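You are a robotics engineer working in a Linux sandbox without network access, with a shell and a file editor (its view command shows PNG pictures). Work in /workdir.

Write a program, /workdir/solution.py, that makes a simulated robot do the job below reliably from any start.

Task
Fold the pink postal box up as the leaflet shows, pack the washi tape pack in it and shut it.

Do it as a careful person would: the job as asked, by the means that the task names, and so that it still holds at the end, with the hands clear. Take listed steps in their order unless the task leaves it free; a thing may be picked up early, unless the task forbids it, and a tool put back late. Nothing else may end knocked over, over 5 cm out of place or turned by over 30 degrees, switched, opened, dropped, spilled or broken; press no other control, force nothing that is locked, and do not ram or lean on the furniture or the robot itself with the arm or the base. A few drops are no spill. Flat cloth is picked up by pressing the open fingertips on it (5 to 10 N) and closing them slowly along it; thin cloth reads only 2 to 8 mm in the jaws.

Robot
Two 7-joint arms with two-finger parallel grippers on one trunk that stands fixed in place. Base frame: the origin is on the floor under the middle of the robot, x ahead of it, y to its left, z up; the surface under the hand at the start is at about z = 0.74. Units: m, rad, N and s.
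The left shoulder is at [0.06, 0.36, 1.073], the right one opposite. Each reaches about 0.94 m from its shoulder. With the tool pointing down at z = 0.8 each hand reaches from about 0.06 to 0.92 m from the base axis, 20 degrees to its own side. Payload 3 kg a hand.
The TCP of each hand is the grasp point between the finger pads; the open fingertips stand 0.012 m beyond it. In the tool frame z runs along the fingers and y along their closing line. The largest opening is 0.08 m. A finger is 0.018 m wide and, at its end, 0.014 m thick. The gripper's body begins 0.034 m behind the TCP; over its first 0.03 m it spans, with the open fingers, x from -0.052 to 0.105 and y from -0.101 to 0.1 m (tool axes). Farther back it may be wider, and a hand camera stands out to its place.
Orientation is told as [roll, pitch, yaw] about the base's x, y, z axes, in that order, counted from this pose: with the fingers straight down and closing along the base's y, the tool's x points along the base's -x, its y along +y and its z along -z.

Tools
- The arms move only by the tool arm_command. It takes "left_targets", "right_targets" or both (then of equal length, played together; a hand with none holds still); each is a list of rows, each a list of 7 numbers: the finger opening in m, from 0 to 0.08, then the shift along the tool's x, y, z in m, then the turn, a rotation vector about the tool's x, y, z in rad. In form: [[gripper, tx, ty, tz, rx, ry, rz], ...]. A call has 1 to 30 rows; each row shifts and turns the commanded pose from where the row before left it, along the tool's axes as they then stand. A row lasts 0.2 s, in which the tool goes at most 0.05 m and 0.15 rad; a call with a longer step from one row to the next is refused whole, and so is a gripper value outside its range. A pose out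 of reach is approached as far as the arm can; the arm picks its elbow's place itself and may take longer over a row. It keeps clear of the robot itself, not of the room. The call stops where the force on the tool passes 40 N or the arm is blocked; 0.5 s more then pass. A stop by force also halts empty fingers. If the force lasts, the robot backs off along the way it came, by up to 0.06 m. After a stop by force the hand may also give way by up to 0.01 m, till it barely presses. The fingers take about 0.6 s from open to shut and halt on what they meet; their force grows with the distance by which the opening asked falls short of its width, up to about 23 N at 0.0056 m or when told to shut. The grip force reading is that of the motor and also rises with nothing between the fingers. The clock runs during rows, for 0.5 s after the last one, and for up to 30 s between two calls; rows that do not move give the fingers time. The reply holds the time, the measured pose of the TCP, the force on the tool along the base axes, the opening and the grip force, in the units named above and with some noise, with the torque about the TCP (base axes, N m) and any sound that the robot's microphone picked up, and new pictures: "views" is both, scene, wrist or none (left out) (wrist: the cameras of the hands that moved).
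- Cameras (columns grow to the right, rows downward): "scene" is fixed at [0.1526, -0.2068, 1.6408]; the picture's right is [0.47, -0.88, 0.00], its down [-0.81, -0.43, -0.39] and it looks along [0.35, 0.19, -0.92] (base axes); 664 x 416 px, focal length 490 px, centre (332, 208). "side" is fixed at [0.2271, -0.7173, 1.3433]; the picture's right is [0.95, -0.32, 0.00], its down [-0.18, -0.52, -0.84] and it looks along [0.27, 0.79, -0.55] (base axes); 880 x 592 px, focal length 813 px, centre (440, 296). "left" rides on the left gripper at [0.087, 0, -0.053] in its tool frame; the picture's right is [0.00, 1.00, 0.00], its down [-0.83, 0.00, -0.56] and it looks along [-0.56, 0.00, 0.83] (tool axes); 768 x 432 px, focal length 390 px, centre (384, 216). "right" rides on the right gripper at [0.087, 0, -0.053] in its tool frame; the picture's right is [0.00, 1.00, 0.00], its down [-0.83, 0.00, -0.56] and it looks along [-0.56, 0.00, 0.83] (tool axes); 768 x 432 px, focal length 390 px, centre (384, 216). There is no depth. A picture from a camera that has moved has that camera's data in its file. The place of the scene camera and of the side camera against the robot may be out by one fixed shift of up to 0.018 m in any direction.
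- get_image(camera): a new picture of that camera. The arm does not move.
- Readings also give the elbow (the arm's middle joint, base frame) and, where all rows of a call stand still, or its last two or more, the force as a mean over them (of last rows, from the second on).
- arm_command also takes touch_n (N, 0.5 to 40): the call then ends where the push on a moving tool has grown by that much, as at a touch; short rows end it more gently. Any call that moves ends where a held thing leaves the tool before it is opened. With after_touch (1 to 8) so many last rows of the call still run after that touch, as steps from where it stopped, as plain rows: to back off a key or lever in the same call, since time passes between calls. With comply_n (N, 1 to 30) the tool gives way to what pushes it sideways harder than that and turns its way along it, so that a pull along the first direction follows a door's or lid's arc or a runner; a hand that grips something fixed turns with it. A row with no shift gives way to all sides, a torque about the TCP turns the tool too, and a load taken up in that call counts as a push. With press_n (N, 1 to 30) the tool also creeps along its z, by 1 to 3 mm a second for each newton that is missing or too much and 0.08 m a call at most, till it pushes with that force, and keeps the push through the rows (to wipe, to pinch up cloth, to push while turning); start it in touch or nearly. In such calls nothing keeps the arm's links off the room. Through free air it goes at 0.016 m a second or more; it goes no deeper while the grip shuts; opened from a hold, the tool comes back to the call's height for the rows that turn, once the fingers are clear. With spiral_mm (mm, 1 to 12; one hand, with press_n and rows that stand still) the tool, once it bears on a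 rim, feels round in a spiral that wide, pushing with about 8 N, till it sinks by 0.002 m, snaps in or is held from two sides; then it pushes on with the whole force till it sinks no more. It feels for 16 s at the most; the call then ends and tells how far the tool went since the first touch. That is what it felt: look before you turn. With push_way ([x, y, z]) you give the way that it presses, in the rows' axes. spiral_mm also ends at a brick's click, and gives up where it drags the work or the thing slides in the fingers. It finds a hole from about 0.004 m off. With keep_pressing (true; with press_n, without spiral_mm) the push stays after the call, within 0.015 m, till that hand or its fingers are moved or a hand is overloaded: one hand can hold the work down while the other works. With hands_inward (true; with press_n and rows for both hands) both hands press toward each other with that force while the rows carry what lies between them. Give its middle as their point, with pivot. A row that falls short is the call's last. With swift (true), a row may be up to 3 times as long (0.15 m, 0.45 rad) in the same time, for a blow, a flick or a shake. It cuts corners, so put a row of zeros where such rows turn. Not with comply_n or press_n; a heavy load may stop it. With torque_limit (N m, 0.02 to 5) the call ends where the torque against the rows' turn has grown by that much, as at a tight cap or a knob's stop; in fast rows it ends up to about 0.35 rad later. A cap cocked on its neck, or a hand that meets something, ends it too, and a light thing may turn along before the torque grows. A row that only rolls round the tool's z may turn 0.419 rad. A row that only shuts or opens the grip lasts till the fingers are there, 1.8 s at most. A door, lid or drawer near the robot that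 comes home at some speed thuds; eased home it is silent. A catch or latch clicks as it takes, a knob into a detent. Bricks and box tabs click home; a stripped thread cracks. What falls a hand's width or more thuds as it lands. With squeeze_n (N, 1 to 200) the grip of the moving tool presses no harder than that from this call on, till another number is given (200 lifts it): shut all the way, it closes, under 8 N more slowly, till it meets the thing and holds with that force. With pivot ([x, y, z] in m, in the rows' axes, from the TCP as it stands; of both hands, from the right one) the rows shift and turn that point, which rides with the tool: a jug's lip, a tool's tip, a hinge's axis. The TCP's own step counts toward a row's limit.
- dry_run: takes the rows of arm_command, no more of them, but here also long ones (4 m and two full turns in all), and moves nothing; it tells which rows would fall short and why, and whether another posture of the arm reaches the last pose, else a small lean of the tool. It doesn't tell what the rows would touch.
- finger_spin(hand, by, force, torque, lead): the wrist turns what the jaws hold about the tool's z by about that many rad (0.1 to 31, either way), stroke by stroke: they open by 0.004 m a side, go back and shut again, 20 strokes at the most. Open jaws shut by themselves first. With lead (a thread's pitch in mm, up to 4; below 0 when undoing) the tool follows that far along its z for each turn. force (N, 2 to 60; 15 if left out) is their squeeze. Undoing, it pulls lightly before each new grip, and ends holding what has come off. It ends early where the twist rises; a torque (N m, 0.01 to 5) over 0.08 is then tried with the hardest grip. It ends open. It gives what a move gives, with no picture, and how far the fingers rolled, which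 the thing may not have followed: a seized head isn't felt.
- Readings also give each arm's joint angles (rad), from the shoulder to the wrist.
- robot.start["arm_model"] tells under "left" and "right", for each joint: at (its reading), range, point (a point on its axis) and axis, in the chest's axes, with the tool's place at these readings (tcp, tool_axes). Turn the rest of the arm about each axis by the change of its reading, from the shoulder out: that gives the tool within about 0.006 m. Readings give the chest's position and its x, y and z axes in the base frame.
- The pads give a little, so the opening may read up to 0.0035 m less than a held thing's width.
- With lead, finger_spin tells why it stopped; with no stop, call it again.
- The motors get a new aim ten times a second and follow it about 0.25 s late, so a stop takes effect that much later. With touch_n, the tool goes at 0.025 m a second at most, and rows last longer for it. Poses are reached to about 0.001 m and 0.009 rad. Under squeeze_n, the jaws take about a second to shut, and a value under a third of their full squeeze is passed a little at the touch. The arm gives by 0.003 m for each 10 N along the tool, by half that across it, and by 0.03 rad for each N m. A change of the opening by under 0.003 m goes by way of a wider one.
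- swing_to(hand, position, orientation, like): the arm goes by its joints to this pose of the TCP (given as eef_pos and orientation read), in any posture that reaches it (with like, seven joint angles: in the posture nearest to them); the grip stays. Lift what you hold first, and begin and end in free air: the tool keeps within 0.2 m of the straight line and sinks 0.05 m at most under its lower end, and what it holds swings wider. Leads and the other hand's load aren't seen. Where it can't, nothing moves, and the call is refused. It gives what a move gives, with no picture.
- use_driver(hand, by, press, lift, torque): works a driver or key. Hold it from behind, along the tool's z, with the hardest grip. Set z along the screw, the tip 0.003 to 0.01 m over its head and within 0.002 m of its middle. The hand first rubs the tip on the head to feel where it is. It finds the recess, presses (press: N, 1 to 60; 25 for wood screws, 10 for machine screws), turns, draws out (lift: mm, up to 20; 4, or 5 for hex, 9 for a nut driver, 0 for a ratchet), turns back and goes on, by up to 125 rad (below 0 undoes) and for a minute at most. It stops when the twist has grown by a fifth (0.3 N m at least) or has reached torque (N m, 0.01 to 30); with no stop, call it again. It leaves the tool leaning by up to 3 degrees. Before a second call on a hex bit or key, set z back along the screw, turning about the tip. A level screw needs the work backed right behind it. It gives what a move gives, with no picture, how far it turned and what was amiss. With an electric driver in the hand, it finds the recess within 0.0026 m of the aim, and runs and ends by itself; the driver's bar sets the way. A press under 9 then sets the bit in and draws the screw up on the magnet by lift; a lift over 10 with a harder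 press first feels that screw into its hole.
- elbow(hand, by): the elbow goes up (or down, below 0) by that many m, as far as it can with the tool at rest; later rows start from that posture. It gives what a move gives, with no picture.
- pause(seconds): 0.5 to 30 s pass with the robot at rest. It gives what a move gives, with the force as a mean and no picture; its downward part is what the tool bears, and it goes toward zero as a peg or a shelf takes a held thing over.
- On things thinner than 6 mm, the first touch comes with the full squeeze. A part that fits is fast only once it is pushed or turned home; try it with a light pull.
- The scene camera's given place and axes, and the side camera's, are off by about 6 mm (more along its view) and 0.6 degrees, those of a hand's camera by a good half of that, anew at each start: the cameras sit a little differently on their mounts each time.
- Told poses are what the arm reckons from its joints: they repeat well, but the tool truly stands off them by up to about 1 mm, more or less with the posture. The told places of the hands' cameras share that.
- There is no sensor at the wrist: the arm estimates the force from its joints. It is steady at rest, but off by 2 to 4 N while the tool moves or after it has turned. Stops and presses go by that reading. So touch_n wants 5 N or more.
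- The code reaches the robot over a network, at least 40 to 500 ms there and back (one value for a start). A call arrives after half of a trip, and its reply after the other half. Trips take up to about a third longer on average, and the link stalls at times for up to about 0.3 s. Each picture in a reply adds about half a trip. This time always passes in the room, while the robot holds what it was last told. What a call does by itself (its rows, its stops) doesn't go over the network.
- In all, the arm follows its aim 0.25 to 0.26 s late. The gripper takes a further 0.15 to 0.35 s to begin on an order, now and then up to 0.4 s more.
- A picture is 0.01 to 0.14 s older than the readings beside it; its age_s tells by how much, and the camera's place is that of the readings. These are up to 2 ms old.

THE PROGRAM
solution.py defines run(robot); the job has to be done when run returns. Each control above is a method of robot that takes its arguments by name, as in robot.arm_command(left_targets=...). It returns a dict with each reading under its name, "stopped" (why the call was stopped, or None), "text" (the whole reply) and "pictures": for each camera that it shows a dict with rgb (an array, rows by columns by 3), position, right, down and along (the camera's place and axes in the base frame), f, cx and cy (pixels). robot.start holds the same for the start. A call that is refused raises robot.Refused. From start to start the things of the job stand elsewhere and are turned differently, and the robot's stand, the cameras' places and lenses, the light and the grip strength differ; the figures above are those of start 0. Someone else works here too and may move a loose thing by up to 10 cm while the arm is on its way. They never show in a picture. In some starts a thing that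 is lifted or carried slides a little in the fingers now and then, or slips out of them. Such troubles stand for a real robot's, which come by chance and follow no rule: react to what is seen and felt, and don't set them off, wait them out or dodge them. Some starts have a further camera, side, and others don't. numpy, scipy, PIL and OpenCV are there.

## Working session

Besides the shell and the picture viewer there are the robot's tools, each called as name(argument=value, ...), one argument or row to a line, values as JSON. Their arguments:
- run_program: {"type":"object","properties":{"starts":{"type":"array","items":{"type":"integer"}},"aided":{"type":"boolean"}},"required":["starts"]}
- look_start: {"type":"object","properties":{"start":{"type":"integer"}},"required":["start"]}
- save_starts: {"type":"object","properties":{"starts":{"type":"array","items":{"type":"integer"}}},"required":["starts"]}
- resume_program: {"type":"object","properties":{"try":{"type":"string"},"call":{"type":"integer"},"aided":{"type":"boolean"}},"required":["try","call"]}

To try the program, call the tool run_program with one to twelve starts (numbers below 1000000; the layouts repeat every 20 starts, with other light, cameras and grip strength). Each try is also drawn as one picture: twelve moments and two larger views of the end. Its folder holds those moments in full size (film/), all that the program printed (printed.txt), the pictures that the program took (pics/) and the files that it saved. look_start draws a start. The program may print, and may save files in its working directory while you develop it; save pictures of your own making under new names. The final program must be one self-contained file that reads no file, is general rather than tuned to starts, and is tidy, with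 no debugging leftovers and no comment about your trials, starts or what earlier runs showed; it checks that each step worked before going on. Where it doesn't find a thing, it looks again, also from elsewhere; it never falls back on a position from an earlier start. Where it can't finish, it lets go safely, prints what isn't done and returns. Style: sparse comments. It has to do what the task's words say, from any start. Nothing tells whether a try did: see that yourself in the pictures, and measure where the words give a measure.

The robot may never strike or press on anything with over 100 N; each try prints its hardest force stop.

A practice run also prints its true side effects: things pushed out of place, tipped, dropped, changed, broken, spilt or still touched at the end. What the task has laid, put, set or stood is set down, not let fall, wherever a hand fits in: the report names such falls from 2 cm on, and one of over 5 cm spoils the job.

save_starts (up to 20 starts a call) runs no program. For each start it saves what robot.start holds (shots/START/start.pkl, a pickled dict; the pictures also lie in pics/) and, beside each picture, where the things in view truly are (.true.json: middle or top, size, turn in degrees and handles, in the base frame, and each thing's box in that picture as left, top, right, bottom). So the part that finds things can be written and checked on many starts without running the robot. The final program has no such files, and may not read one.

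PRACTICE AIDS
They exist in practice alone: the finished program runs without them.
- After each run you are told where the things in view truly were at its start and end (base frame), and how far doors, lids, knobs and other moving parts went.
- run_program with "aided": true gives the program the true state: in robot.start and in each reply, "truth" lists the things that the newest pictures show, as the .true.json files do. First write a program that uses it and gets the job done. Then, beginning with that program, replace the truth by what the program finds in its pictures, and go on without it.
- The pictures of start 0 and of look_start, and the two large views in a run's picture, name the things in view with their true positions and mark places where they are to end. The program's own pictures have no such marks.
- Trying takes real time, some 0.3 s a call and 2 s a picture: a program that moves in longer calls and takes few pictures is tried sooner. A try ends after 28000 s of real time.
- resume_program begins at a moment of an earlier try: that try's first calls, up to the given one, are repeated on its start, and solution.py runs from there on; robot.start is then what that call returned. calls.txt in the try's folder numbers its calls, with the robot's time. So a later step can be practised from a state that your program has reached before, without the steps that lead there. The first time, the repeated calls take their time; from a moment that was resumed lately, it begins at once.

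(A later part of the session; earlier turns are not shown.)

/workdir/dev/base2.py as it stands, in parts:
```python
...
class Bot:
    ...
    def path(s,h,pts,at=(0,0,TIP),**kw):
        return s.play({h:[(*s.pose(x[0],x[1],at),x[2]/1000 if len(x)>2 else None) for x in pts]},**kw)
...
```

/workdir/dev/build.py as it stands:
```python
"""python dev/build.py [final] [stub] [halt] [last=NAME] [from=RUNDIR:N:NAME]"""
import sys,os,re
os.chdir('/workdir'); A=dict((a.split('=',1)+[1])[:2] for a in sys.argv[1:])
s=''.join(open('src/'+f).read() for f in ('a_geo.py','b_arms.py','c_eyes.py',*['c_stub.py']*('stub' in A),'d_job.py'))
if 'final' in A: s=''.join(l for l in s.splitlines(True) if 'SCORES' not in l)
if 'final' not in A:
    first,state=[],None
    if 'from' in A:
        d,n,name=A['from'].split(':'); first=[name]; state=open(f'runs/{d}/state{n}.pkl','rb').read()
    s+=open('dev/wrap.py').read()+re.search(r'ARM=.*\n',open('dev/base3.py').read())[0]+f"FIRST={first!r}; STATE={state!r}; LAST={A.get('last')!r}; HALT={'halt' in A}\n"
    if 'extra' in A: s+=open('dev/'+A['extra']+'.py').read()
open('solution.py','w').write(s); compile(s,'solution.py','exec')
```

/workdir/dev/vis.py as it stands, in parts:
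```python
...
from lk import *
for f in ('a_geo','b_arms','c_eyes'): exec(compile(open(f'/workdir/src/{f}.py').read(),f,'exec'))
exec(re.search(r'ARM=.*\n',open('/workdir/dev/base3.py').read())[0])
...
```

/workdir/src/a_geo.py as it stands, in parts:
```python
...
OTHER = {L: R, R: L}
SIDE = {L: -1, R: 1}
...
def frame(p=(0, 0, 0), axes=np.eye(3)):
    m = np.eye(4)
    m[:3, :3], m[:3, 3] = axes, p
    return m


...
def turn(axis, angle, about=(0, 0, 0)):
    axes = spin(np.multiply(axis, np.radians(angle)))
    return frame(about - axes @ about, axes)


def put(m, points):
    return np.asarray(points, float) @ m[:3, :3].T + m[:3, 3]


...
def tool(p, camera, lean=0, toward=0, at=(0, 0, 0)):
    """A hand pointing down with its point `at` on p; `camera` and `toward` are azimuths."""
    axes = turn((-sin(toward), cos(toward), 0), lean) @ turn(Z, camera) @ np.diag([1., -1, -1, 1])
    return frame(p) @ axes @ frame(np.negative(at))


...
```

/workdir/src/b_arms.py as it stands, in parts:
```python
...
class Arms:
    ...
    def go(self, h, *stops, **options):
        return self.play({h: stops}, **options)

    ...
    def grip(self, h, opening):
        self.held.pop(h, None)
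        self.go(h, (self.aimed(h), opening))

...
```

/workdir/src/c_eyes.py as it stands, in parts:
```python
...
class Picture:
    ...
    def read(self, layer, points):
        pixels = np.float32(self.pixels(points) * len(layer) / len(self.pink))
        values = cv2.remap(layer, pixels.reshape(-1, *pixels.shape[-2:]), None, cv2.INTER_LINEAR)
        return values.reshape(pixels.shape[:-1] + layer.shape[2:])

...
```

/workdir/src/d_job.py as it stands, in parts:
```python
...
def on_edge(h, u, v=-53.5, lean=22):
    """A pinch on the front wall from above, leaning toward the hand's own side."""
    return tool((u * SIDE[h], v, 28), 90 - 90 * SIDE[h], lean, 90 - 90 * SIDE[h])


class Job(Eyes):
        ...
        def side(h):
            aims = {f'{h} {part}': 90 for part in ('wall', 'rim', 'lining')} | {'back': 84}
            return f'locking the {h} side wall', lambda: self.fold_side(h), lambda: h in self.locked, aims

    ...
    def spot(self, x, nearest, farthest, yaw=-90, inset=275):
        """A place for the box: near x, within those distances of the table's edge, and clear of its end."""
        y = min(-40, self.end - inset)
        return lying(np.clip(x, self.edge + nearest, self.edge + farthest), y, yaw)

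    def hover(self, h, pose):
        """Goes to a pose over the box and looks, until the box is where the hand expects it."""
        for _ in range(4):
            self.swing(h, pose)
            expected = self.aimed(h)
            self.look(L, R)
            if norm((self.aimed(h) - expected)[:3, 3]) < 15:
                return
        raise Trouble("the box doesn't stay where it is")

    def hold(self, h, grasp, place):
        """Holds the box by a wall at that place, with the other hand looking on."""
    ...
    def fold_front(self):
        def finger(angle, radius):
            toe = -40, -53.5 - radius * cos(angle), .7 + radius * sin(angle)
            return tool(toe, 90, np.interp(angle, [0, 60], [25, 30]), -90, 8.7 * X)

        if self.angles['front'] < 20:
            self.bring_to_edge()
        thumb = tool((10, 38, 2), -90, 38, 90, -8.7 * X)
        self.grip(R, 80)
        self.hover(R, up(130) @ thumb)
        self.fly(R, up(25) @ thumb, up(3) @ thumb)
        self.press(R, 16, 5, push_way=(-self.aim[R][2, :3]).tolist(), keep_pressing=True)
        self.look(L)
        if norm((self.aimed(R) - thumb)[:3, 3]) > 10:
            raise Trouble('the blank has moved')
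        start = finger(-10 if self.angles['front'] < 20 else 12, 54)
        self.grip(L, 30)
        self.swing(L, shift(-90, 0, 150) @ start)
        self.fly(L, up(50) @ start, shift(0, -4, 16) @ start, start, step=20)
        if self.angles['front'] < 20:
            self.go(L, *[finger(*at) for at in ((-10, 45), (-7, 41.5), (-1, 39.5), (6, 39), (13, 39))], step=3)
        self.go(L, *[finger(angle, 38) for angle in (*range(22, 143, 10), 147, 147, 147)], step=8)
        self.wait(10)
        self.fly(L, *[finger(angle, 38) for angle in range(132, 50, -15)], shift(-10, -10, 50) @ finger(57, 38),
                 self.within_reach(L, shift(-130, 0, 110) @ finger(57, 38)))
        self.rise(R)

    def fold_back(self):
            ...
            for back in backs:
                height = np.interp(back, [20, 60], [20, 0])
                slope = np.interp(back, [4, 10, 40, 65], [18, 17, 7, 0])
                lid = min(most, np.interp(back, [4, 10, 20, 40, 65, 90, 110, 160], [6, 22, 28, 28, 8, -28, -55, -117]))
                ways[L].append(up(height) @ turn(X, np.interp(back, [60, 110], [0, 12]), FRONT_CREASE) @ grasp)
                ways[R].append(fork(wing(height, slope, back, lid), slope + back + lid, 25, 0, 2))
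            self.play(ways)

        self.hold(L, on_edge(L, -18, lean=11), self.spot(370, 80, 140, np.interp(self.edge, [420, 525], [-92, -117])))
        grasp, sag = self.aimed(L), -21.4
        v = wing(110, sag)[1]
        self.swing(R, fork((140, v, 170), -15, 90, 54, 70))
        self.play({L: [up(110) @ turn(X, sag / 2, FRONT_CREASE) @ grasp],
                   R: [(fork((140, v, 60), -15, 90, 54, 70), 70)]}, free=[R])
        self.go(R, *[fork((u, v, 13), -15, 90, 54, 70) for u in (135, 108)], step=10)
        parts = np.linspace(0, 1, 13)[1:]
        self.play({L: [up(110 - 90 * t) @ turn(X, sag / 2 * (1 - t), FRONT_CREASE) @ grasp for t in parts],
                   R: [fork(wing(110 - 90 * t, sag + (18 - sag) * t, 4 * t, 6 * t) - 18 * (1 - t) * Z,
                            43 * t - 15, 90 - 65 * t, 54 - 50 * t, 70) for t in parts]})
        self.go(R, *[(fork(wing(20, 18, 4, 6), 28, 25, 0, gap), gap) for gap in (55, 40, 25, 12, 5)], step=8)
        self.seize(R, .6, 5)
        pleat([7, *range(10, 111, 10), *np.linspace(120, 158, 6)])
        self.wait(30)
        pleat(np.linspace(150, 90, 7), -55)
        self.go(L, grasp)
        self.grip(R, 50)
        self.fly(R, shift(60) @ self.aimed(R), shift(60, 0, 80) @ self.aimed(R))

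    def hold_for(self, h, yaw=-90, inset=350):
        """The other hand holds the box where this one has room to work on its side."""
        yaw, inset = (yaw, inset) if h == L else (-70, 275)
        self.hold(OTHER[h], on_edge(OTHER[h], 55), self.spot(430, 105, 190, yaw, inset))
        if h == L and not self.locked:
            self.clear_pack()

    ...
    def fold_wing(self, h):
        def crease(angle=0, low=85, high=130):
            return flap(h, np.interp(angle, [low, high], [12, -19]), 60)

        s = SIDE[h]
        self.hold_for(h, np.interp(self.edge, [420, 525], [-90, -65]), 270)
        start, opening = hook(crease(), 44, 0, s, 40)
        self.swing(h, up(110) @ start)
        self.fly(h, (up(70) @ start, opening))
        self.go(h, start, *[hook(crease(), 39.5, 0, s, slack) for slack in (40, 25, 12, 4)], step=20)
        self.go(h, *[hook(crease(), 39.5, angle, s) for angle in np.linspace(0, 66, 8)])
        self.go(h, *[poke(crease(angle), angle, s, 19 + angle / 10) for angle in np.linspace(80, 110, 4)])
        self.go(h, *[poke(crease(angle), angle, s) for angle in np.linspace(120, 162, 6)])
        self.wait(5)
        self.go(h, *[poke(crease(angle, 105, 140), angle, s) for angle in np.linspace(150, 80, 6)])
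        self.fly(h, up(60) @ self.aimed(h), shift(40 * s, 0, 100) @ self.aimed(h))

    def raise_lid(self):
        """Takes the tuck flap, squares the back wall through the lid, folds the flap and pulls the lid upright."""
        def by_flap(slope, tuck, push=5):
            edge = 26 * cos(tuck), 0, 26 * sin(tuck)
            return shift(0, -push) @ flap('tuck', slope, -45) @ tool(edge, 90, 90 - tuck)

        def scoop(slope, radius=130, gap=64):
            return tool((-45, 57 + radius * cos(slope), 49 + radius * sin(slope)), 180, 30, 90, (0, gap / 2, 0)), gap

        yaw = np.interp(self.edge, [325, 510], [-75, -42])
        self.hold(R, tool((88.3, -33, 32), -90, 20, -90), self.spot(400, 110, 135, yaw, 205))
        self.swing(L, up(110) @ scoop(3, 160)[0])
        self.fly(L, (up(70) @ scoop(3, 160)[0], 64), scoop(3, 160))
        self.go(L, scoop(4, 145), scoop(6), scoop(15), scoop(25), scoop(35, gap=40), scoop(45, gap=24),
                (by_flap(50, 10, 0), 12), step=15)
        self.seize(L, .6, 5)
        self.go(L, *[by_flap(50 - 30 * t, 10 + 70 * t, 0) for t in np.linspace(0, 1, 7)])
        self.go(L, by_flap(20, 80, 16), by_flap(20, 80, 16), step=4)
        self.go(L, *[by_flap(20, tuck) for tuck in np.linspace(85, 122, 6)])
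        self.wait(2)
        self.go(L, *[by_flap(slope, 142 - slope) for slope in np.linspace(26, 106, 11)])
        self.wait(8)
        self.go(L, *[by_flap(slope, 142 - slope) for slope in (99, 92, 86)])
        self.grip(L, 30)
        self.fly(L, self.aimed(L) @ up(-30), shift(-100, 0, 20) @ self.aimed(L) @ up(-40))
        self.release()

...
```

run_program(
  starts=[38,47],
  aided=true,
)

```text
start 38: the program ran to its end; ended at 705 s after 471 calls; force stops 1, the hardest at 40 N; side effects: none; picture: runs/078_start38/film.png
truly, at the start (base frame, m): pink postal box middle [0.684, -0.105, 0.741], turned 162.0 degrees; washi tape pack middle [0.702, 0.075, 0.75], turned -124.0 degrees; pink postal box inside top [0.683, -0.109, 0.742], turned 162.0 degrees; pink postal box right lid wing middle [0.54, -0.222, 0.741], turned to 0.0 degrees (shut 90.0, open 0.0); pink postal box right back ear middle [0.554, -0.142, 0.741], turned to 0.0 degrees (shut 90.0, open 0.0); pink postal box lid middle [0.636, -0.251, 0.741], turned to -0.0 degrees (shut 90.0, open 0.0); pink postal box tuck flap middle [0.613, -0.321, 0.741], turned to -0.0 degrees (shut 90.0, open 0.0); pink postal box back wall middle [0.66, -0.179, 0.741], turned to -0.0 degrees (shut 90.0, open 0.0); pink postal box right outer wall middle [0.574, -0.069, 0.741], turned to -0.0 degrees (shut 90.0, open 0.0); pink postal box right wall top middle [0.549, -0.061, 0.741], turned to -0.0 degrees (shut 90.0, open 0.0); pink postal box right front ear middle [0.601, 0.002, 0.741], turned to -0.0 degrees (shut 90.0, open 0.0); pink postal box right inner wall middle [0.525, -0.053, 0.741], turned to -0.0 degrees (shut 90.0, open 0.0); pink postal box left lid wing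 middle [0.731, -0.284, 0.741], turned to 0.0 degrees (shut 90.0, open 0.0); pink postal box front wall middle [0.708, -0.031, 0.741], turned to 0.0 degrees (shut 90.0, open 0.0); pink postal box left back ear middle [0.766, -0.211, 0.741], turned to 0.0 degrees (shut 90.0, open 0.0); letter peg middle [0.67, -0.5, 0.767], turned -90.0 degrees
truly, at the end (base frame, m): pink postal box middle [0.639, -0.095, 0.741], turned -70.0 degrees; washi tape pack middle [0.798, 0.128, 0.75], turned -1.0 degrees; pink postal box inside top [0.643, -0.093, 0.742], turned -70.0 degrees; pink postal box right lid wing middle [0.77, -0.142, 0.819], turned to 70.5 degrees (shut 90.0, open 0.0); pink postal box left lid wing middle [0.71, 0.037, 0.803], turned to 0.2 degrees (shut 90.0, open 0.0); pink postal box left wall top middle [0.609, -0.011, 0.789], turned to 87.0 degrees (shut 90.0, open 0.0); pink postal box right wall top middle [0.669, -0.178, 0.789], turned to 88.9 degrees (shut 90.0, open 0.0); pink postal box right back ear middle [0.7, -0.167, 0.766], turned to 89.4 degrees (shut 90.0, open 0.0); pink postal box left back ear middle [0.64, 0.0, 0.766], turned to 89.4 degrees (shut 90.0, open 0.0); pink postal box left outer wall middle [0.608, -0.009, 0.765], turned to 89.4 degrees (shut 90.0, open 0.0); pink postal box right outer wall middle [0.67, -0.18, 0.765], turned to 89.4 degrees (shut 90.0, open 0.0); pink postal box left inner wall middle [0.61, -0.014, 0.766], turned to 92.1 degrees (shut 90.0, open 0.0); pink postal box right inner wall middle [0.668, -0.176, 0.766], turned to 90.2 degrees (shut 90.0, open 0.0); pink postal box left front ear middle [0.58, -0.022, 0.764], turned to 89.5 degrees (shut 90.0, open 0.0); pink postal box right front ear middle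 [0.64, -0.189, 0.764], turned to 89.5 degrees (shut 90.0, open 0.0); pink postal box lid middle [0.742, -0.058, 0.802], turned to -68.9 degrees (shut 90.0, open 0.0)
truly, parts that move: pink postal box right lid wing turns from 90 (shut) to 0 (open) degrees: 0 at the start, -2.1 to 126.8 on the way, 70.5 at the end; pink postal box right back ear turns from 90 (shut) to 0 (open) degrees: 0 at the start, -35.6 to 151 on the way, 89.4 at the end; pink postal box lid turns from 90 (shut) to 0 (open) degrees: -0 at the start, -112 to 5.5 on the way, -68.9 at the end; pink postal box tuck flap turns from 90 (shut) to 0 (open) degrees: -0 at the start, -0 to -0 on the way, -0 at the end; pink postal box back wall turns from 90 (shut) to 0 (open) degrees: -0 at the start, -0.1 to 154.2 on the way, 83.9 at the end; pink postal box right outer wall turns from 90 (shut) to 0 (open) degrees: -0 at the start, -0.3 to 90.5 on the way, 89.4 at the end; pink postal box right wall top turns from 90 (shut) to 0 (open) degrees: -0 at the start, -0.1 to 90.7 on the way, 88.9 at the end; pink postal box right front ear turns from 90 (shut) to 0 (open) degrees: -0 at the start, -21.2 to 149.3 on the way, 89.5 at the end

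start 47: the program ran to its end; ended at 724 s after 421 calls; force stops 0; side effects: none; picture: runs/078_start47/film.png
truly, at the start (base frame, m): pink postal box middle [0.362, 0.055, 0.741], turned -87.0 degrees; washi tape pack middle [0.509, 0.138, 0.752], turned -86.0 degrees; pink postal box inside top [0.366, 0.055, 0.742], turned -87.0 degrees; pink postal box left inner wall middle [0.353, 0.222, 0.741], turned to -0.0 degrees (shut 90.0, open 0.0); pink postal box left wall top middle [0.354, 0.196, 0.741], turned to -0.0 degrees (shut 90.0, open 0.0); pink postal box left back ear middle [0.431, 0.17, 0.741], turned to 0.0 degrees (shut 90.0, open 0.0); pink postal box left outer wall middle [0.355, 0.17, 0.741], turned to 0.0 degrees (shut 90.0, open 0.0); pink postal box left lid wing middle [0.512, 0.163, 0.741], turned to -0.0 degrees (shut 90.0, open 0.0); pink postal box right back ear middle [0.443, -0.052, 0.741], turned to 0.0 degrees (shut 90.0, open 0.0); leaflet middle [0.734, -0.065, 0.873], turned -90.0 degrees; pink postal box right lid wing middle [0.523, -0.037, 0.741], turned to 0.0 degrees (shut 90.0, open 0.0); pink postal box right inner wall middle [0.37, -0.112, 0.741], turned to -0.0 degrees (shut 90.0, open 0.0); pink postal box left front ear middle [0.28, 0.162, 0.741], turned to -0.0 degrees (shut 90.0, open 0.0); pink postal box right wall top middle [0.369, -0.086, 0.741], turned to -0.0 degrees (shut 90.0, open 0.0); pink postal box right outer wall middle [0.368, -0.06, 0.741], turned to -0.0 degrees (shut 90.0, open 0.0); pink postal box lid middle [0.515, 0.063, 0.741], turned to 0.0 degrees (shut 90.0, open 0.0)
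truly, at the end (base frame, m): pink postal box middle [0.358, -0.04, 0.741], turned -75.0 degrees; washi tape pack middle [0.358, -0.04, 0.752], turned -75.0 degrees; pink postal box inside top [0.362, -0.039, 0.742], turned -75.0 degrees; pink postal box left wall top middle [0.336, 0.046, 0.789], turned to 86.6 degrees (shut 90.0, open 0.0); pink postal box right wall top middle [0.381, -0.126, 0.789], turned to 88.9 degrees (shut 90.0, open 0.0); pink postal box left outer wall middle [0.335, 0.048, 0.765], turned to 89.4 degrees (shut 90.0, open 0.0); pink postal box left lid wing middle [0.336, 0.038, 0.771], turned to 94.2 degrees (shut 90.0, open 0.0); pink postal box left inner wall middle [0.336, 0.043, 0.766], turned to 92.5 degrees (shut 90.0, open 0.0); pink postal box right outer wall middle [0.381, -0.128, 0.765], turned to 89.5 degrees (shut 90.0, open 0.0); pink postal box right back ear middle [0.41, -0.118, 0.763], turned to 89.5 degrees (shut 90.0, open 0.0); pink postal box right inner wall middle [0.38, -0.123, 0.766], turned to 91.1 degrees (shut 90.0, open 0.0); pink postal box right lid wing middle [0.377, -0.119, 0.771], turned to 94.6 degrees (shut 90.0, open 0.0); pink postal box right front ear middle [0.351, -0.134, 0.764], turned to 89.5 degrees (shut 90.0, open 0.0); pink postal box back wall middle [0.41, -0.027, 0.765], turned to 90.5 degrees (shut 90.0, open 0.0); pink postal box lid middle [0.359, -0.04, 0.789], turned to 89.9 degrees (shut 90.0, open 0.0); pink postal box tuck flap middle [0.308, -0.053, 0.767], turned to 89.5 degrees (shut 90.0, open 0.0)
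truly, parts that move: pink postal box left inner wall turns from 90 (shut) to 0 (open) degrees: -0 at the start, -0 to 110.4 on the way, 92.5 at the end; pink postal box left wall top turns from 90 (shut) to 0 (open) degrees: -0 at the start, -0 to 88.7 on the way, 86.6 at the end; pink postal box left back ear turns from 90 (shut) to 0 (open) degrees: 0 at the start, -34.7 to 149.8 on the way, 89.5 at the end; pink postal box left outer wall turns from 90 (shut) to 0 (open) degrees: 0 at the start, 0 to 90.5 on the way, 89.4 at the end; pink postal box left lid wing turns from 90 (shut) to 0 (open) degrees: -0 at the start, -0.1 to 161.2 on the way, 94.2 at the end; pink postal box right back ear turns from 90 (shut) to 0 (open) degrees: 0 at the start, -34.8 to 152.2 on the way, 89.5 at the end; pink postal box right lid wing turns from 90 (shut) to 0 (open) degrees: 0 at the start, -1.6 to 162.4 on the way, 94.6 at the end; pink postal box right inner wall turns from 90 (shut) to 0 (open) degrees: -0 at the start, -0 to 106 on the way, 91.1 at the end
```

```bash
cd /workdir && grep -A24 "STEP folding the right lid" runs/078_start38/log.txt | cut -c1-280; grep SAID runs/078_start38/log.txt | sort | uniq -c | cut -c1-200;  grep SAID runs/078_start47/log.txt | cut -c1-200; grep -B3 "limit" runs/078_start38/log.txt | head -8 | cut -c1-250
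```

```text
STEP folding the right lid wing 346 {'box': [636.8, -93.5, -69.7], 'edge': 529, 'end': 180, 'holder': 'left', 'locked': {'left', 'right'}}
  348 LOOK 0.91 moved[0.0 0.0 0.0] ERR[0.5 2.8 0.3]
  349:542 fold_wing+7 swing_to |[-1 -2 2] -0/0
  350:543 fold_wing+8 r[109 118 126] e[0.1 -0.4 0.0] F[-1 0 1] g64.8 |[0 -3 2] -0/0
  351:546 fold_wing+9 r[104 119 56] e[0.1 0.4 0.6] F[1 -1 2] g28.8 |[0 -3 2] -0/1 lid=-72
  352:549 fold_wing+10 r[95 113 83] e[1.3 0.3 1.0] F[1 2 4] g5.5 |[-1 -2 2] -0/1 rw=62 !!stopped in row 8 (right hand): the held thing left the tool; the commanded pose is now the measured one
  353:551 fold_wing+10 r[94 113 82] e[0.1 0.0 -0.7] F[0 1 1] g5.3 |[-1 -2 2] -0/1 rw=65 lid=-75
  354:552 fold_wing+11 r[65 121 71] e[0.9 0.2 -0.7] F[2 1 0] g18.7 |[-2 -2 2] 1/1 rw=102 lid=-87
  355:553 fold_wing+12 r[58 122 61] e[14.1 3.6 21.8] F[0 1 1] g18.7 |[-1 -2 2] 1/1 rw=124 lid=-93 !!right hand out of reach, approached as far as the arm can: row 2 (row 2: the arm is stretched; short by 0.009 
TROUBLE a pose is out of reach
SAID folding the right lid wing: a pose is out of reach
  357:555 withdraw+14 r[59 122 61] e[0.1 -0.2 0.2] F[-1 1 1] g30.7 |[-1 -2 2] 1/1 rw=111
  358:556 withdraw+17 r[58 124 73] e[0.0 -9.6 -36.3] F[-1 2 2] g30.7 |[-1 -2 2] 1/1 rw=109 lid=-85 !!right hand out of reach, approached as far as the arm can: row 2 (row 2: the arm is stretched; short by 0.013 
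  359:557 rise+3 r[58 115 200] e[0.0 0.7 0.0] F[1 0 0] g30.7 |[0 -3 2] -0/1 rw=63 lid=-70
  360:558 release+3 l[-55 -57 29] e[-0.1 -0.2 0.1] F[-2 0 -2] g30.0 |[0 -3 1] -0/0
  361:560 rise+3 l[-56 -57 159] e[-0.5 -0.7 0.4] F[-1 0 -1] g30.0 |[0 -3 1] -0/0
  362:563 view+11 swing_to |[0 -3 1] -0/0
  363:565 view+11 swing_to |[0 -3 1] -0/0
  366 LOOK 0.94 moved[0.7 -1.7 -0.1] lid=-68 lw=2 rw=63 ERR[1.2 1.1 0.2]
SAID folding the right lid wing: not done yet
  367:570 hover+3 swing_to |[-1 -1 1] -0/0
  370 LOOK 0.90 moved[0.0 -0.2 0.0] ERR[1.1 0.9 0.3]
  371:572 hold+6 l[-55 -53 28] e[0.0 0.2 0.1] F[-3 0 0] g39.8 |[-1 -1 1] -0/0
  372:574 hold+7 l[-55 -53 28] e[-0.1 0.1 0.1] F[-2 0 1] g1.9 |[-2 0 1] -0/0
  374 LOOK 0.91 moved[-0.6 2.7 0.1] ERR[1.1 2.3 0.4]
      1 SAID folding the front wall: not done yet
      1 SAID folding the front wall: stopped in row 7 (right hand): the force on the tool passed its limit at 40 N (the readings are from after the stop); the commanded pose is now th
      5 SAID folding the right lid wing: a pose is out of reach
      5 SAID folding the right lid wing: not done yet
      1 SAID moving the pack aside: not done yet
      1 SAID moving the pack aside: the left hand has lost its grip
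      1 SAID sliding the blank: a fingertip has landed on the card
SAID folding the front wall: the left hand has lost its grip
SAID folding the front wall: not done yet
  147:205 fold_front+16 l[-186 23 235] e[0.9 -0.5 0.5] F[-3 -1 -1] g30.0 |[-3 -2 1] 0/0
  148:207 fold_front+17 swing_to |[-3 -1 1] 0/0
  149:210 fold_front+18 l[-39.1 -114.4 -12.4] e[0.9 0.2 0.0] F[-3 2 0] g30.0 |[-3 -1 1] -1/0
  150:212 fold_front+20 l[-39.8 -104.2 -8.8] e[0.2 -4.9 -14.4] F[-2 1 -1] g30.0 |[-2 1 1] -1/0 !!stopped in row 7 (right hand): the force on the tool passed its limit at 40 N (the readings are from after the
TROUBLE stopped in row 7 (right hand): the force on the tool passed its limit at 40 N (the readings are from after the stop); the commanded pose is now the me
SAID folding the front wall: stopped in row 7 (right hand): the force on the tool passed its limit at 40 N (the readings are from after the stop); the commanded pose is now th
```

```bash
cd /workdir && grep -l "fold_front.*right hand.*limit" runs/*/log.txt; grep -c "fold_front+1[0-9] .* r\[" runs/07*/log.txt | wc -l; for f in $(grep -l "fold_front.*right hand.*limit" runs/*/log.txt | tail -4); do grep -B7 "fold_front.*right hand.*limit" $f | cut -c1-150; echo; done; ls runs/078_start38; sed -n 140,152p runs/078_start38/calls.txt | cut -c1-300
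```

```text
runs/065_start5/log.txt
runs/071_start11/log.txt
runs/071_start3/log.txt
runs/078_start38/log.txt
27
  57:90 fold_front+8 r[198 66 215] e[0.1 0.0 0.1] F[3 0 0] g79.5 |[0 0 1] 0/0
  58:94 hover+3 swing_to |[0 0 1] 0/0
  62:96 fold_front+10 r[10 30 10] e[0.0 -1.0 0.0] F[0 -4 4] g79.5 |[0 0 1] 0/0
  63:98 fold_front+11 r[11 31 7] e[0.6 0.1 -3.0] F[3 -5 16] g79.5 |[0 0 1] 0/0
  66:100 fold_front+16 l[-199 20 215] e[0.6 -0.7 -0.3] F[-4 -5 2] g30.0 |[0 0 1] 0/0
  67:103 fold_front+17 swing_to |[0 0 1] 0/0
  68:106 fold_front+18 l[-40.0 -113.8 -13.1] e[0.0 0.8 -0.8] F[-6 -6 3] g30.0 |[0 0 1] 0/0
  69:107 fold_front+20 l[-40.0 -105.2 -9.6] e[0.0 -5.9 -15.3] F[-5 -5 2] g30.0 |[0 2 1] 0/0 !!stopped in row 6 (right hand): the force on the tool pas

  90:151 fold_front+8 r[200 30 215] e[0.1 0.0 0.0] F[1 -3 1] g80.1 |[0 0 1] 0/0
  91:155 hover+3 swing_to |[0 0 1] 0/0
  95:158 fold_front+10 r[10 31 10] e[0.2 -0.5 0.1] F[0 1 -2] g80.1 |[0 0 1] 0/0
  96:160 fold_front+11 r[10 30 7] e[0.3 -0.3 -3.2] F[2 -4 14] g80.1 |[0 0 1] 0/0 front=0
  99:162 fold_front+16 l[-200 29 215] e[0.3 -1.0 0.6] F[0 0 -1] g30.0 |[0 0 1] 0/0
  100:164 fold_front+17 swing_to |[0 0 1] 0/0
  101:167 fold_front+18 l[-38.8 -114.1 -12.3] e[1.2 0.5 0.0] F[0 -1 -2] g30.0 |[0 0 1] 0/0
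  102:170 fold_front+20 l[-40.2 -103.0 -3.9] e[-0.2 -3.6 -9.5] F[0 -2 -5] g30.0 |[-1 3 3] 0/2 front=3 !!stopped in row 9 (right hand): the force on th

  175:267 fold_front+8 r[202 27 215] e[-0.2 0.2 -0.1] F[-3 1 -4] g79.9 |[0 0 1] 0/0
  176:270 hover+3 swing_to |[0 0 1] 0/0
  180:273 fold_front+10 r[11 31 10] e[0.9 -0.1 -0.4] F[-2 4 0] g79.9 |[0 0 1] 0/0
  181:274 fold_front+11 r[11 31 7] e[0.6 0.3 -2.8] F[2 -1 15] g79.9 |[0 0 1] 0/0
  184:276 fold_front+16 l[-199 27 215] e[-0.2 -0.3 0.3] F[1 -2 0] g29.9 |[0 0 1] 0/0
  185:278 fold_front+17 swing_to |[0 0 1] 0/0
  186:280 fold_front+18 l[-39.8 -114.8 -11.7] e[0.2 -0.3 0.6] F[0 -2 -1] g29.9 |[0 0 1] 0/0
  187:282 fold_front+20 l[-40.3 -104.4 -8.6] e[-0.3 -5.0 -14.2] F[1 -3 -2] g29.9 |[0 2 1] 0/0 !!stopped in row 7 (right hand): the force on the tool p

  142 LOOK 0.97 moved[0.6 0.3 -0.1] ERR[1.3 2.3 -0.1]
  143:202 fold_front+10 r[11 30 10] e[0.5 -0.9 0.0] F[-1 -1 1] g79.9 |[-1 -2 1] 0/0
  144:203 fold_front+11 r[11 31 7] e[0.3 0.3 -3.2] F[2 -9 17] g79.7 |[-2 -2 1] 0/0
  146 LOOK 0.97 moved[0.2 -0.5 0.1] ERR[2.5 1.8 0.0]
  147:205 fold_front+16 l[-186 23 235] e[0.9 -0.5 0.5] F[-3 -1 -1] g30.0 |[-3 -2 1] 0/0
  148:207 fold_front+17 swing_to |[-3 -1 1] 0/0
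  149:210 fold_front+18 l[-39.1 -114.4 -12.4] e[0.9 0.2 0.0] F[-3 2 0] g30.0 |[-3 -1 1] -1/0
  150:212 fold_front+20 l[-39.8 -104.2 -8.8] e[0.2 -4.9 -14.4] F[-2 1 -1] g30.0 |[-2 1 1] -1/0 !!stopped in row 7 (right hand): the force on the tool 

calls.txt
film
film.png
log.txt
looks.pkl
pics
printed.txt
solution.py
state0.pkl
state18.pkl
state187.pkl
state212.pkl
state232.pkl
state242.pkl
state270.pkl
state287.pkl
state315.pkl
state346.pkl
state56.pkl
140 199.9 s get_image
141 200.0 s get_image
142 200.2 s get_image
143 201.8 s arm_command
144 203.4 s arm_command
145 203.5 s get_image
146 203.7 s get_image
147 205.1 s arm_command
148 207.1 s swing_to
149 209.7 s arm_command
150 211.6 s arm_command
151 211.7 s get_image
152 212.8 s arm_command
```

```bash
cd /workdir && cat > dev/ed.py <<'E'
class Ed:
    def __init__(s,p): s.p='/workdir/src/'+p; s.s=open(s.p).read()
    def __call__(s,a,b):
        assert s.s.count(a)==1,(a,s.s.count(a)); s.s=s.s.replace(a,b); open(s.p,'w').write(s.s)
J,E,A,G=[Ed(p) for p in ('d_job.py','c_eyes.py','b_arms.py','a_geo.py')]
E
python - <<'EOF'
import sys; sys.path.insert(0,'dev')
from ed import *
J("""    def hover(self, h, pose):""",'''    def offered(self, h, place, wrist):
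        """The place, turned toward this hand until its wrist gets to that point of the box's frame."""
        for angle in range(0, 48, 3):
            turned = place @ turn(Z, -angle * SIDE[h])
            if norm((put(turned, (*wrist, 0)) - self.chains[h].points[0])[:2]) < 775:
                break
        return turned

    def hover(self, h, pose):''')
J("self.spot(370, 80, 140, np.interp(self.edge, [420, 525], [-92, -117])))","self.offered(R, self.spot(370, 80, 140, -92), (195, 345)))")
J("""    def hold_for(self, h, yaw=-90, inset=350):
        \"\"\"The other hand holds the box where this one has room to work on its side.\"\"\"
        yaw, inset = (yaw, inset) if h == L else (-70, 275)
        self.hold(OTHER[h], on_edge(OTHER[h], 55), self.spot(430, 105, 190, yaw, inset))
""","""    def hold_for(self, h, inset=350, wrist=(0, 0)):
        \"\"\"The other hand holds the box where this one has room to work on its side.\"\"\"
        yaw, inset = (-90, inset) if h == L else (-70, 275)
        self.hold(OTHER[h], on_edge(OTHER[h], 55), self.offered(h, self.spot(430, 105, 190, yaw, inset), wrist))
""")
J("self.hold_for(h, np.interp(self.edge, [420, 525], [-90, -65]), 270)","self.hold_for(h, 270, (45 * s, 200))")
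J("""        yaw = np.interp(self.edge, [325, 510], [-75, -42])
        self.hold(R, tool((88.3, -33, 32), -90, 20, -90), self.spot(400, 110, 135, yaw, 205))
""","""        place = self.offered(L, self.spot(400, 110, 135, -75, 205), (-45, 330))
        self.hold(R, tool((88.3, -33, 32), -90, 20, -90), place)
""")
J("thumb = tool((10, 38, 2)","thumb = tool((17, 38, 2)")
J("""        self.go(L, grasp)
        self.grip(R, 50)
""","""        self.angles |= {f'{h} back ear': -14 for h in SIDE}
        self.go(L, grasp)
        self.grip(R, 50)
""")
EOF
python dev/build.py
```

```text
(no output)
```

run_program(
  starts=[58,43,48,51],
  aided=true,
)

```text
start 58: the program ran to its end; ended at 643 s after 385 calls; force stops 0; side effects: washi pack on the floor; washi pack was dropped, not set down; picture: runs/079_start58/film.png
truly, at the start (base frame, m): pink postal box middle [0.684, -0.105, 0.741], turned 162.0 degrees; washi tape pack middle [0.702, 0.075, 0.75], turned -124.0 degrees; pink postal box inside top [0.683, -0.109, 0.742], turned 162.0 degrees; pink postal box tuck flap middle [0.613, -0.321, 0.741], turned to -0.0 degrees (shut 90.0, open 0.0); pink postal box lid middle [0.636, -0.251, 0.741], turned to -0.0 degrees (shut 90.0, open 0.0); pink postal box right lid wing middle [0.54, -0.222, 0.741], turned to 0.0 degrees (shut 90.0, open 0.0); letter peg middle [0.67, -0.5, 0.767], turned -90.0 degrees; pink postal box left lid wing middle [0.731, -0.284, 0.741], turned to 0.0 degrees (shut 90.0, open 0.0); pink postal box back wall middle [0.66, -0.179, 0.741], turned to -0.0 degrees (shut 90.0, open 0.0); letter peg middle [0.725, -0.5, 0.767], turned -90.0 degrees; pink postal box right back ear middle [0.554, -0.142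, 0.741], turned to 0.0 degrees (shut 90.0, open 0.0); letter rack middle [0.725, -0.5, 0.75], turned -90.0 degrees; pink postal box left back ear middle [0.766, -0.211, 0.741], turned to 0.0 degrees (shut 90.0, open 0.0); letter peg middle [0.78, -0.5, 0.767], turned -90.0 degrees; pink postal box right outer wall middle [0.574, -0.069, 0.741], turned to -0.0 degrees (shut 90.0, open 0.0); pink postal box left outer wall middle [0.793, -0.14, 0.741], turned to -0.0 degrees (shut 90.0, open 0.0)
truly, at the end (base frame, m): pink postal box middle [0.363, -0.134, 0.072], turned -91.0 degrees; washi tape pack middle [0.476, 0.05, 0.01], turned 143.0 degrees; pink postal box inside top [0.36, -0.134, 0.074], turned -91.0 degrees; leaflet middle [1.022, -0.065, 0.873], turned -88.0 degrees; letter peg middle [0.78, -0.5, 0.767], turned -90.0 degrees; letter peg middle [0.725, -0.5, 0.767], turned -90.0 degrees; letter rack middle [0.725, -0.5, 0.75], turned -90.0 degrees; letter peg middle [0.67, -0.5, 0.767], turned -90.0 degrees
truly, parts that move: pink postal box tuck flap turns from 90 (shut) to 0 (open) degrees: -0 at the start, -0 to -0 on the way, -0 at the end; pink postal box lid turns from 90 (shut) to 0 (open) degrees: -0 at the start, -110 to 5.5 on the way, -69.4 at the end; pink postal box right lid wing turns from 90 (shut) to 0 (open) degrees: 0 at the start, -0.9 to 165.7 on the way, 96.9 at the end; pink postal box left lid wing turns from 90 (shut) to 0 (open) degrees: 0 at the start, -0.2 to 161.7 on the way, 94.6 at the end; pink postal box back wall turns from 90 (shut) to 0 (open) degrees: -0 at the start, -0.1 to 152.6 on the way, 85.5 at the end; pink postal box right back ear turns from 90 (shut) to 0 (open) degrees: 0 at the start, -27.6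 to 150.8 on the way, 89.4 at the end; pink postal box left back ear turns from 90 (shut) to 0 (open) degrees: 0 at the start, -27.6 to 149.4 on the way, 89.4 at the end; pink postal box right outer wall turns from 90 (shut) to 0 (open) degrees: -0 at the start, -0.4 to 90.5 on the way, 89.4 at the end

start 43: the program ran to its end; ended at 814 s after 430 calls; force stops 2, the hardest at 40 N; side effects: none; picture: runs/079_start43/film.png
truly, at the start (base frame, m): pink postal box middle [0.494, -0.013, 0.741], turned 102.0 degrees; washi tape pack middle [0.733, 0.068, 0.75], turned -172.0 degrees; pink postal box inside top [0.49, -0.014, 0.742], turned 102.0 degrees; pink postal box left inner wall middle [0.529, -0.176, 0.741], turned to 0.0 degrees (shut 90.0, open 0.0); pink postal box left wall top middle [0.523, -0.151, 0.741], turned to 0.0 degrees (shut 90.0, open 0.0); pink postal box left outer wall middle [0.518, -0.125, 0.741], turned to -0.0 degrees (shut 90.0, open 0.0); pink postal box right front ear middle [0.545, 0.112, 0.741], turned to -0.0 degrees (shut 90.0, open 0.0); pink postal box left front ear middle [0.591, -0.106, 0.741], turned to -0.0 degrees (shut 90.0, open 0.0); pink postal box left back ear middle [0.443, -0.138, 0.741], turned to 0.0 degrees (shut 90.0, open 0.0); pink postal box right inner wall middle [0.459, 0.151, 0.741], turned to -0.0 degrees (shut 90.0, open 0.0); pink postal box right wall top middle [0.464, 0.125, 0.741], turned to -0.0 degrees (shut 90.0, open 0.0); pink postal box right outer wall middle [0.47, 0.1, 0.741], turned to -0.0 degrees (shut 90.0, open 0.0); pink postal box left lid wing middle [0.362, -0.143, 0.741], turned to 0.0 degrees (shut 90.0, open 0.0); pink postal box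 right back ear middle [0.396, 0.08, 0.741], turned to 0.0 degrees (shut 90.0, open 0.0); pink postal box front wall middle [0.569, 0.003, 0.741], turned to 0.0 degrees (shut 90.0, open 0.0); leaflet middle [0.833, -0.217, 0.873], turned -92.0 degrees
truly, at the end (base frame, m): pink postal box middle [0.431, -0.077, 0.741], turned -76.0 degrees; washi tape pack middle [0.431, -0.078, 0.752], turned 104.0 degrees; pink postal box inside top [0.435, -0.076, 0.742], turned -76.0 degrees; pink postal box left wall top middle [0.411, 0.009, 0.789], turned to 87.1 degrees (shut 90.0, open 0.0); pink postal box right wall top middle [0.452, -0.163, 0.789], turned to 89.5 degrees (shut 90.0, open 0.0); pink postal box left outer wall middle [0.41, 0.012, 0.765], turned to 89.4 degrees (shut 90.0, open 0.0); pink postal box left back ear middle [0.441, 0.017, 0.764], turned to 89.5 degrees (shut 90.0, open 0.0); pink postal box right back ear middle [0.482, -0.156, 0.764], turned to 89.5 degrees (shut 90.0, open 0.0); pink postal box right outer wall middle [0.453, -0.165, 0.765], turned to 89.5 degrees (shut 90.0, open 0.0); pink postal box left lid wing middle [0.412, 0.001, 0.772], turned to 96.4 degrees (shut 90.0, open 0.0); pink postal box left inner wall middle [0.411, 0.007, 0.766], turned to 92.0 degrees (shut 90.0, open 0.0); pink postal box right lid wing middle [0.45, -0.156, 0.772], turned to 95.0 degrees (shut 90.0, open 0.0); pink postal box right inner wall middle [0.452, -0.161, 0.766], turned to 90.5 degrees (shut 90.0, open 0.0); pink postal box left front ear middle [0.381, 0.002, 0.764], turned to 89.5 degrees (shut 90.0, open 0.0); pink postal box right front ear middle [0.422, -0.17, 0.764], turned to 89.5 degrees (shut 90.0, open 0.0); pink postal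 box lid middle [0.433, -0.076, 0.789], turned to 91.0 degrees (shut 90.0, open 0.0)
truly, parts that move: pink postal box left inner wall turns from 90 (shut) to 0 (open) degrees: 0 at the start, 0 to 111.2 on the way, 92 at the end; pink postal box left wall top turns from 90 (shut) to 0 (open) degrees: 0 at the start, -0.1 to 88.9 on the way, 87.1 at the end; pink postal box left outer wall turns from 90 (shut) to 0 (open) degrees: -0 at the start, -0.6 to 91.4 on the way, 89.4 at the end; pink postal box right front ear turns from 90 (shut) to 0 (open) degrees: -0 at the start, -14.3 to 153.4 on the way, 89.5 at the end; pink postal box left front ear turns from 90 (shut) to 0 (open) degrees: -0 at the start, -14.3 to 153 on the way, 89.5 at the end; pink postal box left back ear turns from 90 (shut) to 0 (open) degrees: 0 at the start, -29.7 to 149 on the way, 89.5 at the end; pink postal box right inner wall turns from 90 (shut) to 0 (open) degrees: -0 at the start, -0 to 106 on the way, 90.5 at the end; pink postal box right wall top turns from 90 (shut) to 0 (open) degrees: -0 at the start, -0.1 to 91.7 on the way, 89.5 at the end

start 48: the program ran to its end; ended at 717 s after 391 calls; force stops 2, the hardest at 40 N; side effects: none; picture: runs/079_start48/film.png
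truly, at the start (base frame, m): pink postal box middle [0.379, -0.09, 0.741], turned -134.0 degrees; washi tape pack middle [0.532, 0.106, 0.75], turned 148.0 degrees; pink postal box inside top [0.382, -0.092, 0.742], turned -134.0 degrees; pink postal box lid middle [0.491, -0.196, 0.741], turned to -0.0 degrees (shut 90.0, open 0.0); pink postal box tuck flap middle [0.543, -0.247, 0.741], turned to -0.0 degrees (shut 90.0, open 0.0); pink postal box right lid wing middle [0.423, -0.27, 0.741], turned to 0.0 degrees (shut 90.0, open 0.0); pink postal box left lid wing middle [0.561, -0.125, 0.741], turned to 0.0 degrees (shut 90.0, open 0.0); pink postal box back wall middle [0.435, -0.143, 0.741], turned to -0.0 degrees (shut 90.0, open 0.0); leaflet middle [0.729, -0.096, 0.873], turned -89.0 degrees; pink postal box left inner wall middle [0.495, 0.031, 0.741], turned to 0.0 degrees (shut 90.0, open 0.0); pink postal box left wall top middle [0.477, 0.012, 0.741], turned to 0.0 degrees (shut 90.0, open 0.0); pink postal box right back ear middle [0.357, -0.223, 0.741], turned to 0.0 degrees (shut 90.0, open 0.0); pink postal box left back ear middle [0.511, -0.062, 0.741], turned to 0.0 degrees (shut 90.0, open 0.0); pink postal box left outer wall middle [0.459, -0.007, 0.741], turned to -0.0 degrees (shut 90.0, open 0.0); pink postal box left front ear middle [0.402, 0.043, 0.741], turned to -0.0 degrees (shut 90.0, open 0.0); pink postal box right outer wall middle [0.3, -0.173, 0.741], turned to -0.0 degrees (shut 90.0, open 0.0)
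truly, at the end (base frame, m): pink postal box middle [0.357, -0.042, 0.741], turned -74.0 degrees; washi tape pack middle [0.358, -0.043, 0.752], turned 107.0 degrees; pink postal box inside top [0.361, -0.041, 0.742], turned -74.0 degrees; pink postal box left wall top middle [0.332, 0.044, 0.789], turned to 86.9 degrees (shut 90.0, open 0.0); pink postal box right wall top middle [0.381, -0.127, 0.789], turned to 89.9 degrees (shut 90.0, open 0.0); pink postal box left back ear middle [0.361, 0.052, 0.763], turned to 89.5 degrees (shut 90.0, open 0.0); pink postal box left outer wall middle [0.332, 0.046, 0.765], turned to 89.4 degrees (shut 90.0, open 0.0); pink postal box right outer wall middle [0.382, -0.129, 0.765], turned to 89.5 degrees (shut 90.0, open 0.0); pink postal box left lid wing middle [0.333, 0.036, 0.771], turned to 94.7 degrees (shut 90.0, open 0.0); pink postal box left inner wall middle [0.333, 0.041, 0.766], turned to 92.3 degrees (shut 90.0, open 0.0); pink postal box right back ear middle [0.41, -0.118, 0.763], turned to 89.5 degrees (shut 90.0, open 0.0); pink postal box right inner wall middle [0.381, -0.125, 0.765], turned to 90.1 degrees (shut 90.0, open 0.0); pink postal box right lid wing middle [0.378, -0.119, 0.771], turned to 96.0 degrees (shut 90.0, open 0.0); pink postal box right front ear middle [0.352, -0.135, 0.764], turned to 89.5 degrees (shut 90.0, open 0.0); pink postal box left front ear middle [0.303, 0.035, 0.764], turned to 89.5 degrees (shut 90.0, open 0.0); pink postal box back wall middle [0.408, -0.027, 0.765], turned to 90.1 degrees (shut 90.0, open 0.0)
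truly, parts that move: pink postal box lid turns from 90 (shut) to 0 (open) degrees: -0 at the start, -112.5 to 90.6 on the way, 90.6 at the end; pink postal box tuck flap turns from 90 (shut) to 0 (open) degrees: -0 at the start, -0 to 130.6 on the way, 88.8 at the end; pink postal box right lid wing turns from 90 (shut) to 0 (open) degrees: 0 at the start, -2.3 to 164.3 on the way, 96 at the end; pink postal box left lid wing turns from 90 (shut) to 0 (open) degrees: 0 at the start, 0 to 162.3 on the way, 94.7 at the end; pink postal box back wall turns from 90 (shut) to 0 (open) degrees: -0 at the start, -0 to 154.2 on the way, 90.1 at the end; pink postal box left inner wall turns from 90 (shut) to 0 (open) degrees: 0 at the start, 0 to 108 on the way, 92.3 at the end; pink postal box left wall top turns from 90 (shut) to 0 (open) degrees: 0 at the start, 0 to 88.6 on the way, 86.9 at the end; pink postal box right back ear turns from 90 (shut) to 0 (open) degrees: 0 at the start, -35.5 to 150.7 on the way, 89.5 at the end

start 51: the program ran to its end; ended at 720 s after 369 calls; force stops 0; side effects: none; picture: runs/079_start51/film.png
truly, at the start (base frame, m): pink postal box middle [0.471, -0.323, 0.741], turned -41.0 degrees; washi tape pack middle [0.499, -0.021, 0.75], turned 53.0 degrees; pink postal box inside top [0.474, -0.32, 0.742], turned -41.0 degrees; pink postal box front wall middle [0.421, -0.381, 0.741], turned to 0.0 degrees (shut 90.0, open 0.0); pink postal box tuck flap middle [0.62, -0.151, 0.741], turned to -0.0 degrees (shut 90.0, open 0.0); pink postal box right front ear middle [0.506, -0.453, 0.741], turned to -0.0 degrees (shut 90.0, open 0.0); letter peg middle [0.47, -0.6, 0.767], turned -90.0 degrees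; pink postal box left front ear middle [0.337, -0.307, 0.741], turned to -0.0 degrees (shut 90.0, open 0.0); pink postal box left lid wing middle [0.497, -0.139, 0.741], turned to 0.0 degrees (shut 90.0, open 0.0); pink postal box lid middle [0.572, -0.206, 0.741], turned to -0.0 degrees (shut 90.0, open 0.0); letter peg middle [0.525, -0.6, 0.767], turned -90.0 degrees; pink postal box right outer wall middle [0.558, -0.398, 0.741], turned to -0.0 degrees (shut 90.0, open 0.0); leaflet middle [0.824, -0.241, 0.873], turned -86.0 degrees; pink postal box left outer wall middle [0.384, -0.248, 0.741], turned to -0.0 degrees (shut 90.0, open 0.0); pink postal box right wall top middle [0.578, -0.415, 0.741], turned to 0.0 degrees (shut 90.0, open 0.0); letter rack middle [0.525, -0.6, 0.75], turned -90.0 degrees
truly, at the end (base frame, m): pink postal box middle [0.429, -0.125, 0.741], turned -76.0 degrees; washi tape pack middle [0.429, -0.127, 0.752], turned 104.0 degrees; pink postal box inside top [0.433, -0.124, 0.742], turned -76.0 degrees; pink postal box left wall top middle [0.407, -0.039, 0.789], turned to 86.5 degrees (shut 90.0, open 0.0); pink postal box right wall top middle [0.451, -0.211, 0.789], turned to 90.7 degrees (shut 90.0, open 0.0); pink postal box left outer wall middle [0.407, -0.037, 0.765], turned to 89.4 degrees (shut 90.0, open 0.0); pink postal box right outer wall middle [0.452, -0.214, 0.765], turned to 89.5 degrees (shut 90.0, open 0.0); pink postal box right back ear middle [0.481, -0.204, 0.764], turned to 89.5 degrees (shut 90.0, open 0.0); pink postal box left back ear middle [0.437, -0.032, 0.764], turned to 89.5 degrees (shut 90.0, open 0.0); pink postal box left inner wall middle [0.408, -0.042, 0.766], turned to 92.6 degrees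 (shut 90.0, open 0.0); pink postal box left lid wing middle [0.409, -0.047, 0.771], turned to 95.5 degrees (shut 90.0, open 0.0); pink postal box right inner wall middle [0.451, -0.209, 0.765], turned to 89.6 degrees (shut 90.0, open 0.0); pink postal box right lid wing middle [0.449, -0.204, 0.771], turned to 95.7 degrees (shut 90.0, open 0.0); pink postal box left front ear middle [0.378, -0.047, 0.764], turned to 89.5 degrees (shut 90.0, open 0.0); pink postal box right front ear middle [0.422, -0.219, 0.764], turned to 89.5 degrees (shut 90.0, open 0.0); pink postal box lid middle [0.431, -0.125, 0.789], turned to 91.3 degrees (shut 90.0, open 0.0)
truly, parts that move: pink postal box front wall turns from 90 (shut) to 0 (open) degrees: 0 at the start, 0 to 143.8 on the way, 89.6 at the end; pink postal box tuck flap turns from 90 (shut) to 0 (open) degrees: -0 at the start, -0 to 131.9 on the way, 88 at the end; pink postal box right front ear turns from 90 (shut) to 0 (open) degrees: -0 at the start, -12.7 to 152.8 on the way, 89.5 at the end; pink postal box left front ear turns from 90 (shut) to 0 (open) degrees: -0 at the start, -12.7 to 152.9 on the way, 89.5 at the end; pink postal box left lid wing turns from 90 (shut) to 0 (open) degrees: 0 at the start, -0.3 to 162.9 on the way, 95.5 at the end; pink postal box lid turns from 90 (shut) to 0 (open) degrees: -0 at the start, -110.9 to 91.3 on the way, 91.3 at the end; pink postal box right outer wall turns from 90 (shut) to 0 (open) degrees: -0 at the start, -0 to 90.5 on the way, 89.5 at the end; pink postal box left outer wall turns from 90 (shut) to 0 (open) degrees: -0 at the start, -0.2 to 90.6 on the way, 89.4 at the end
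```

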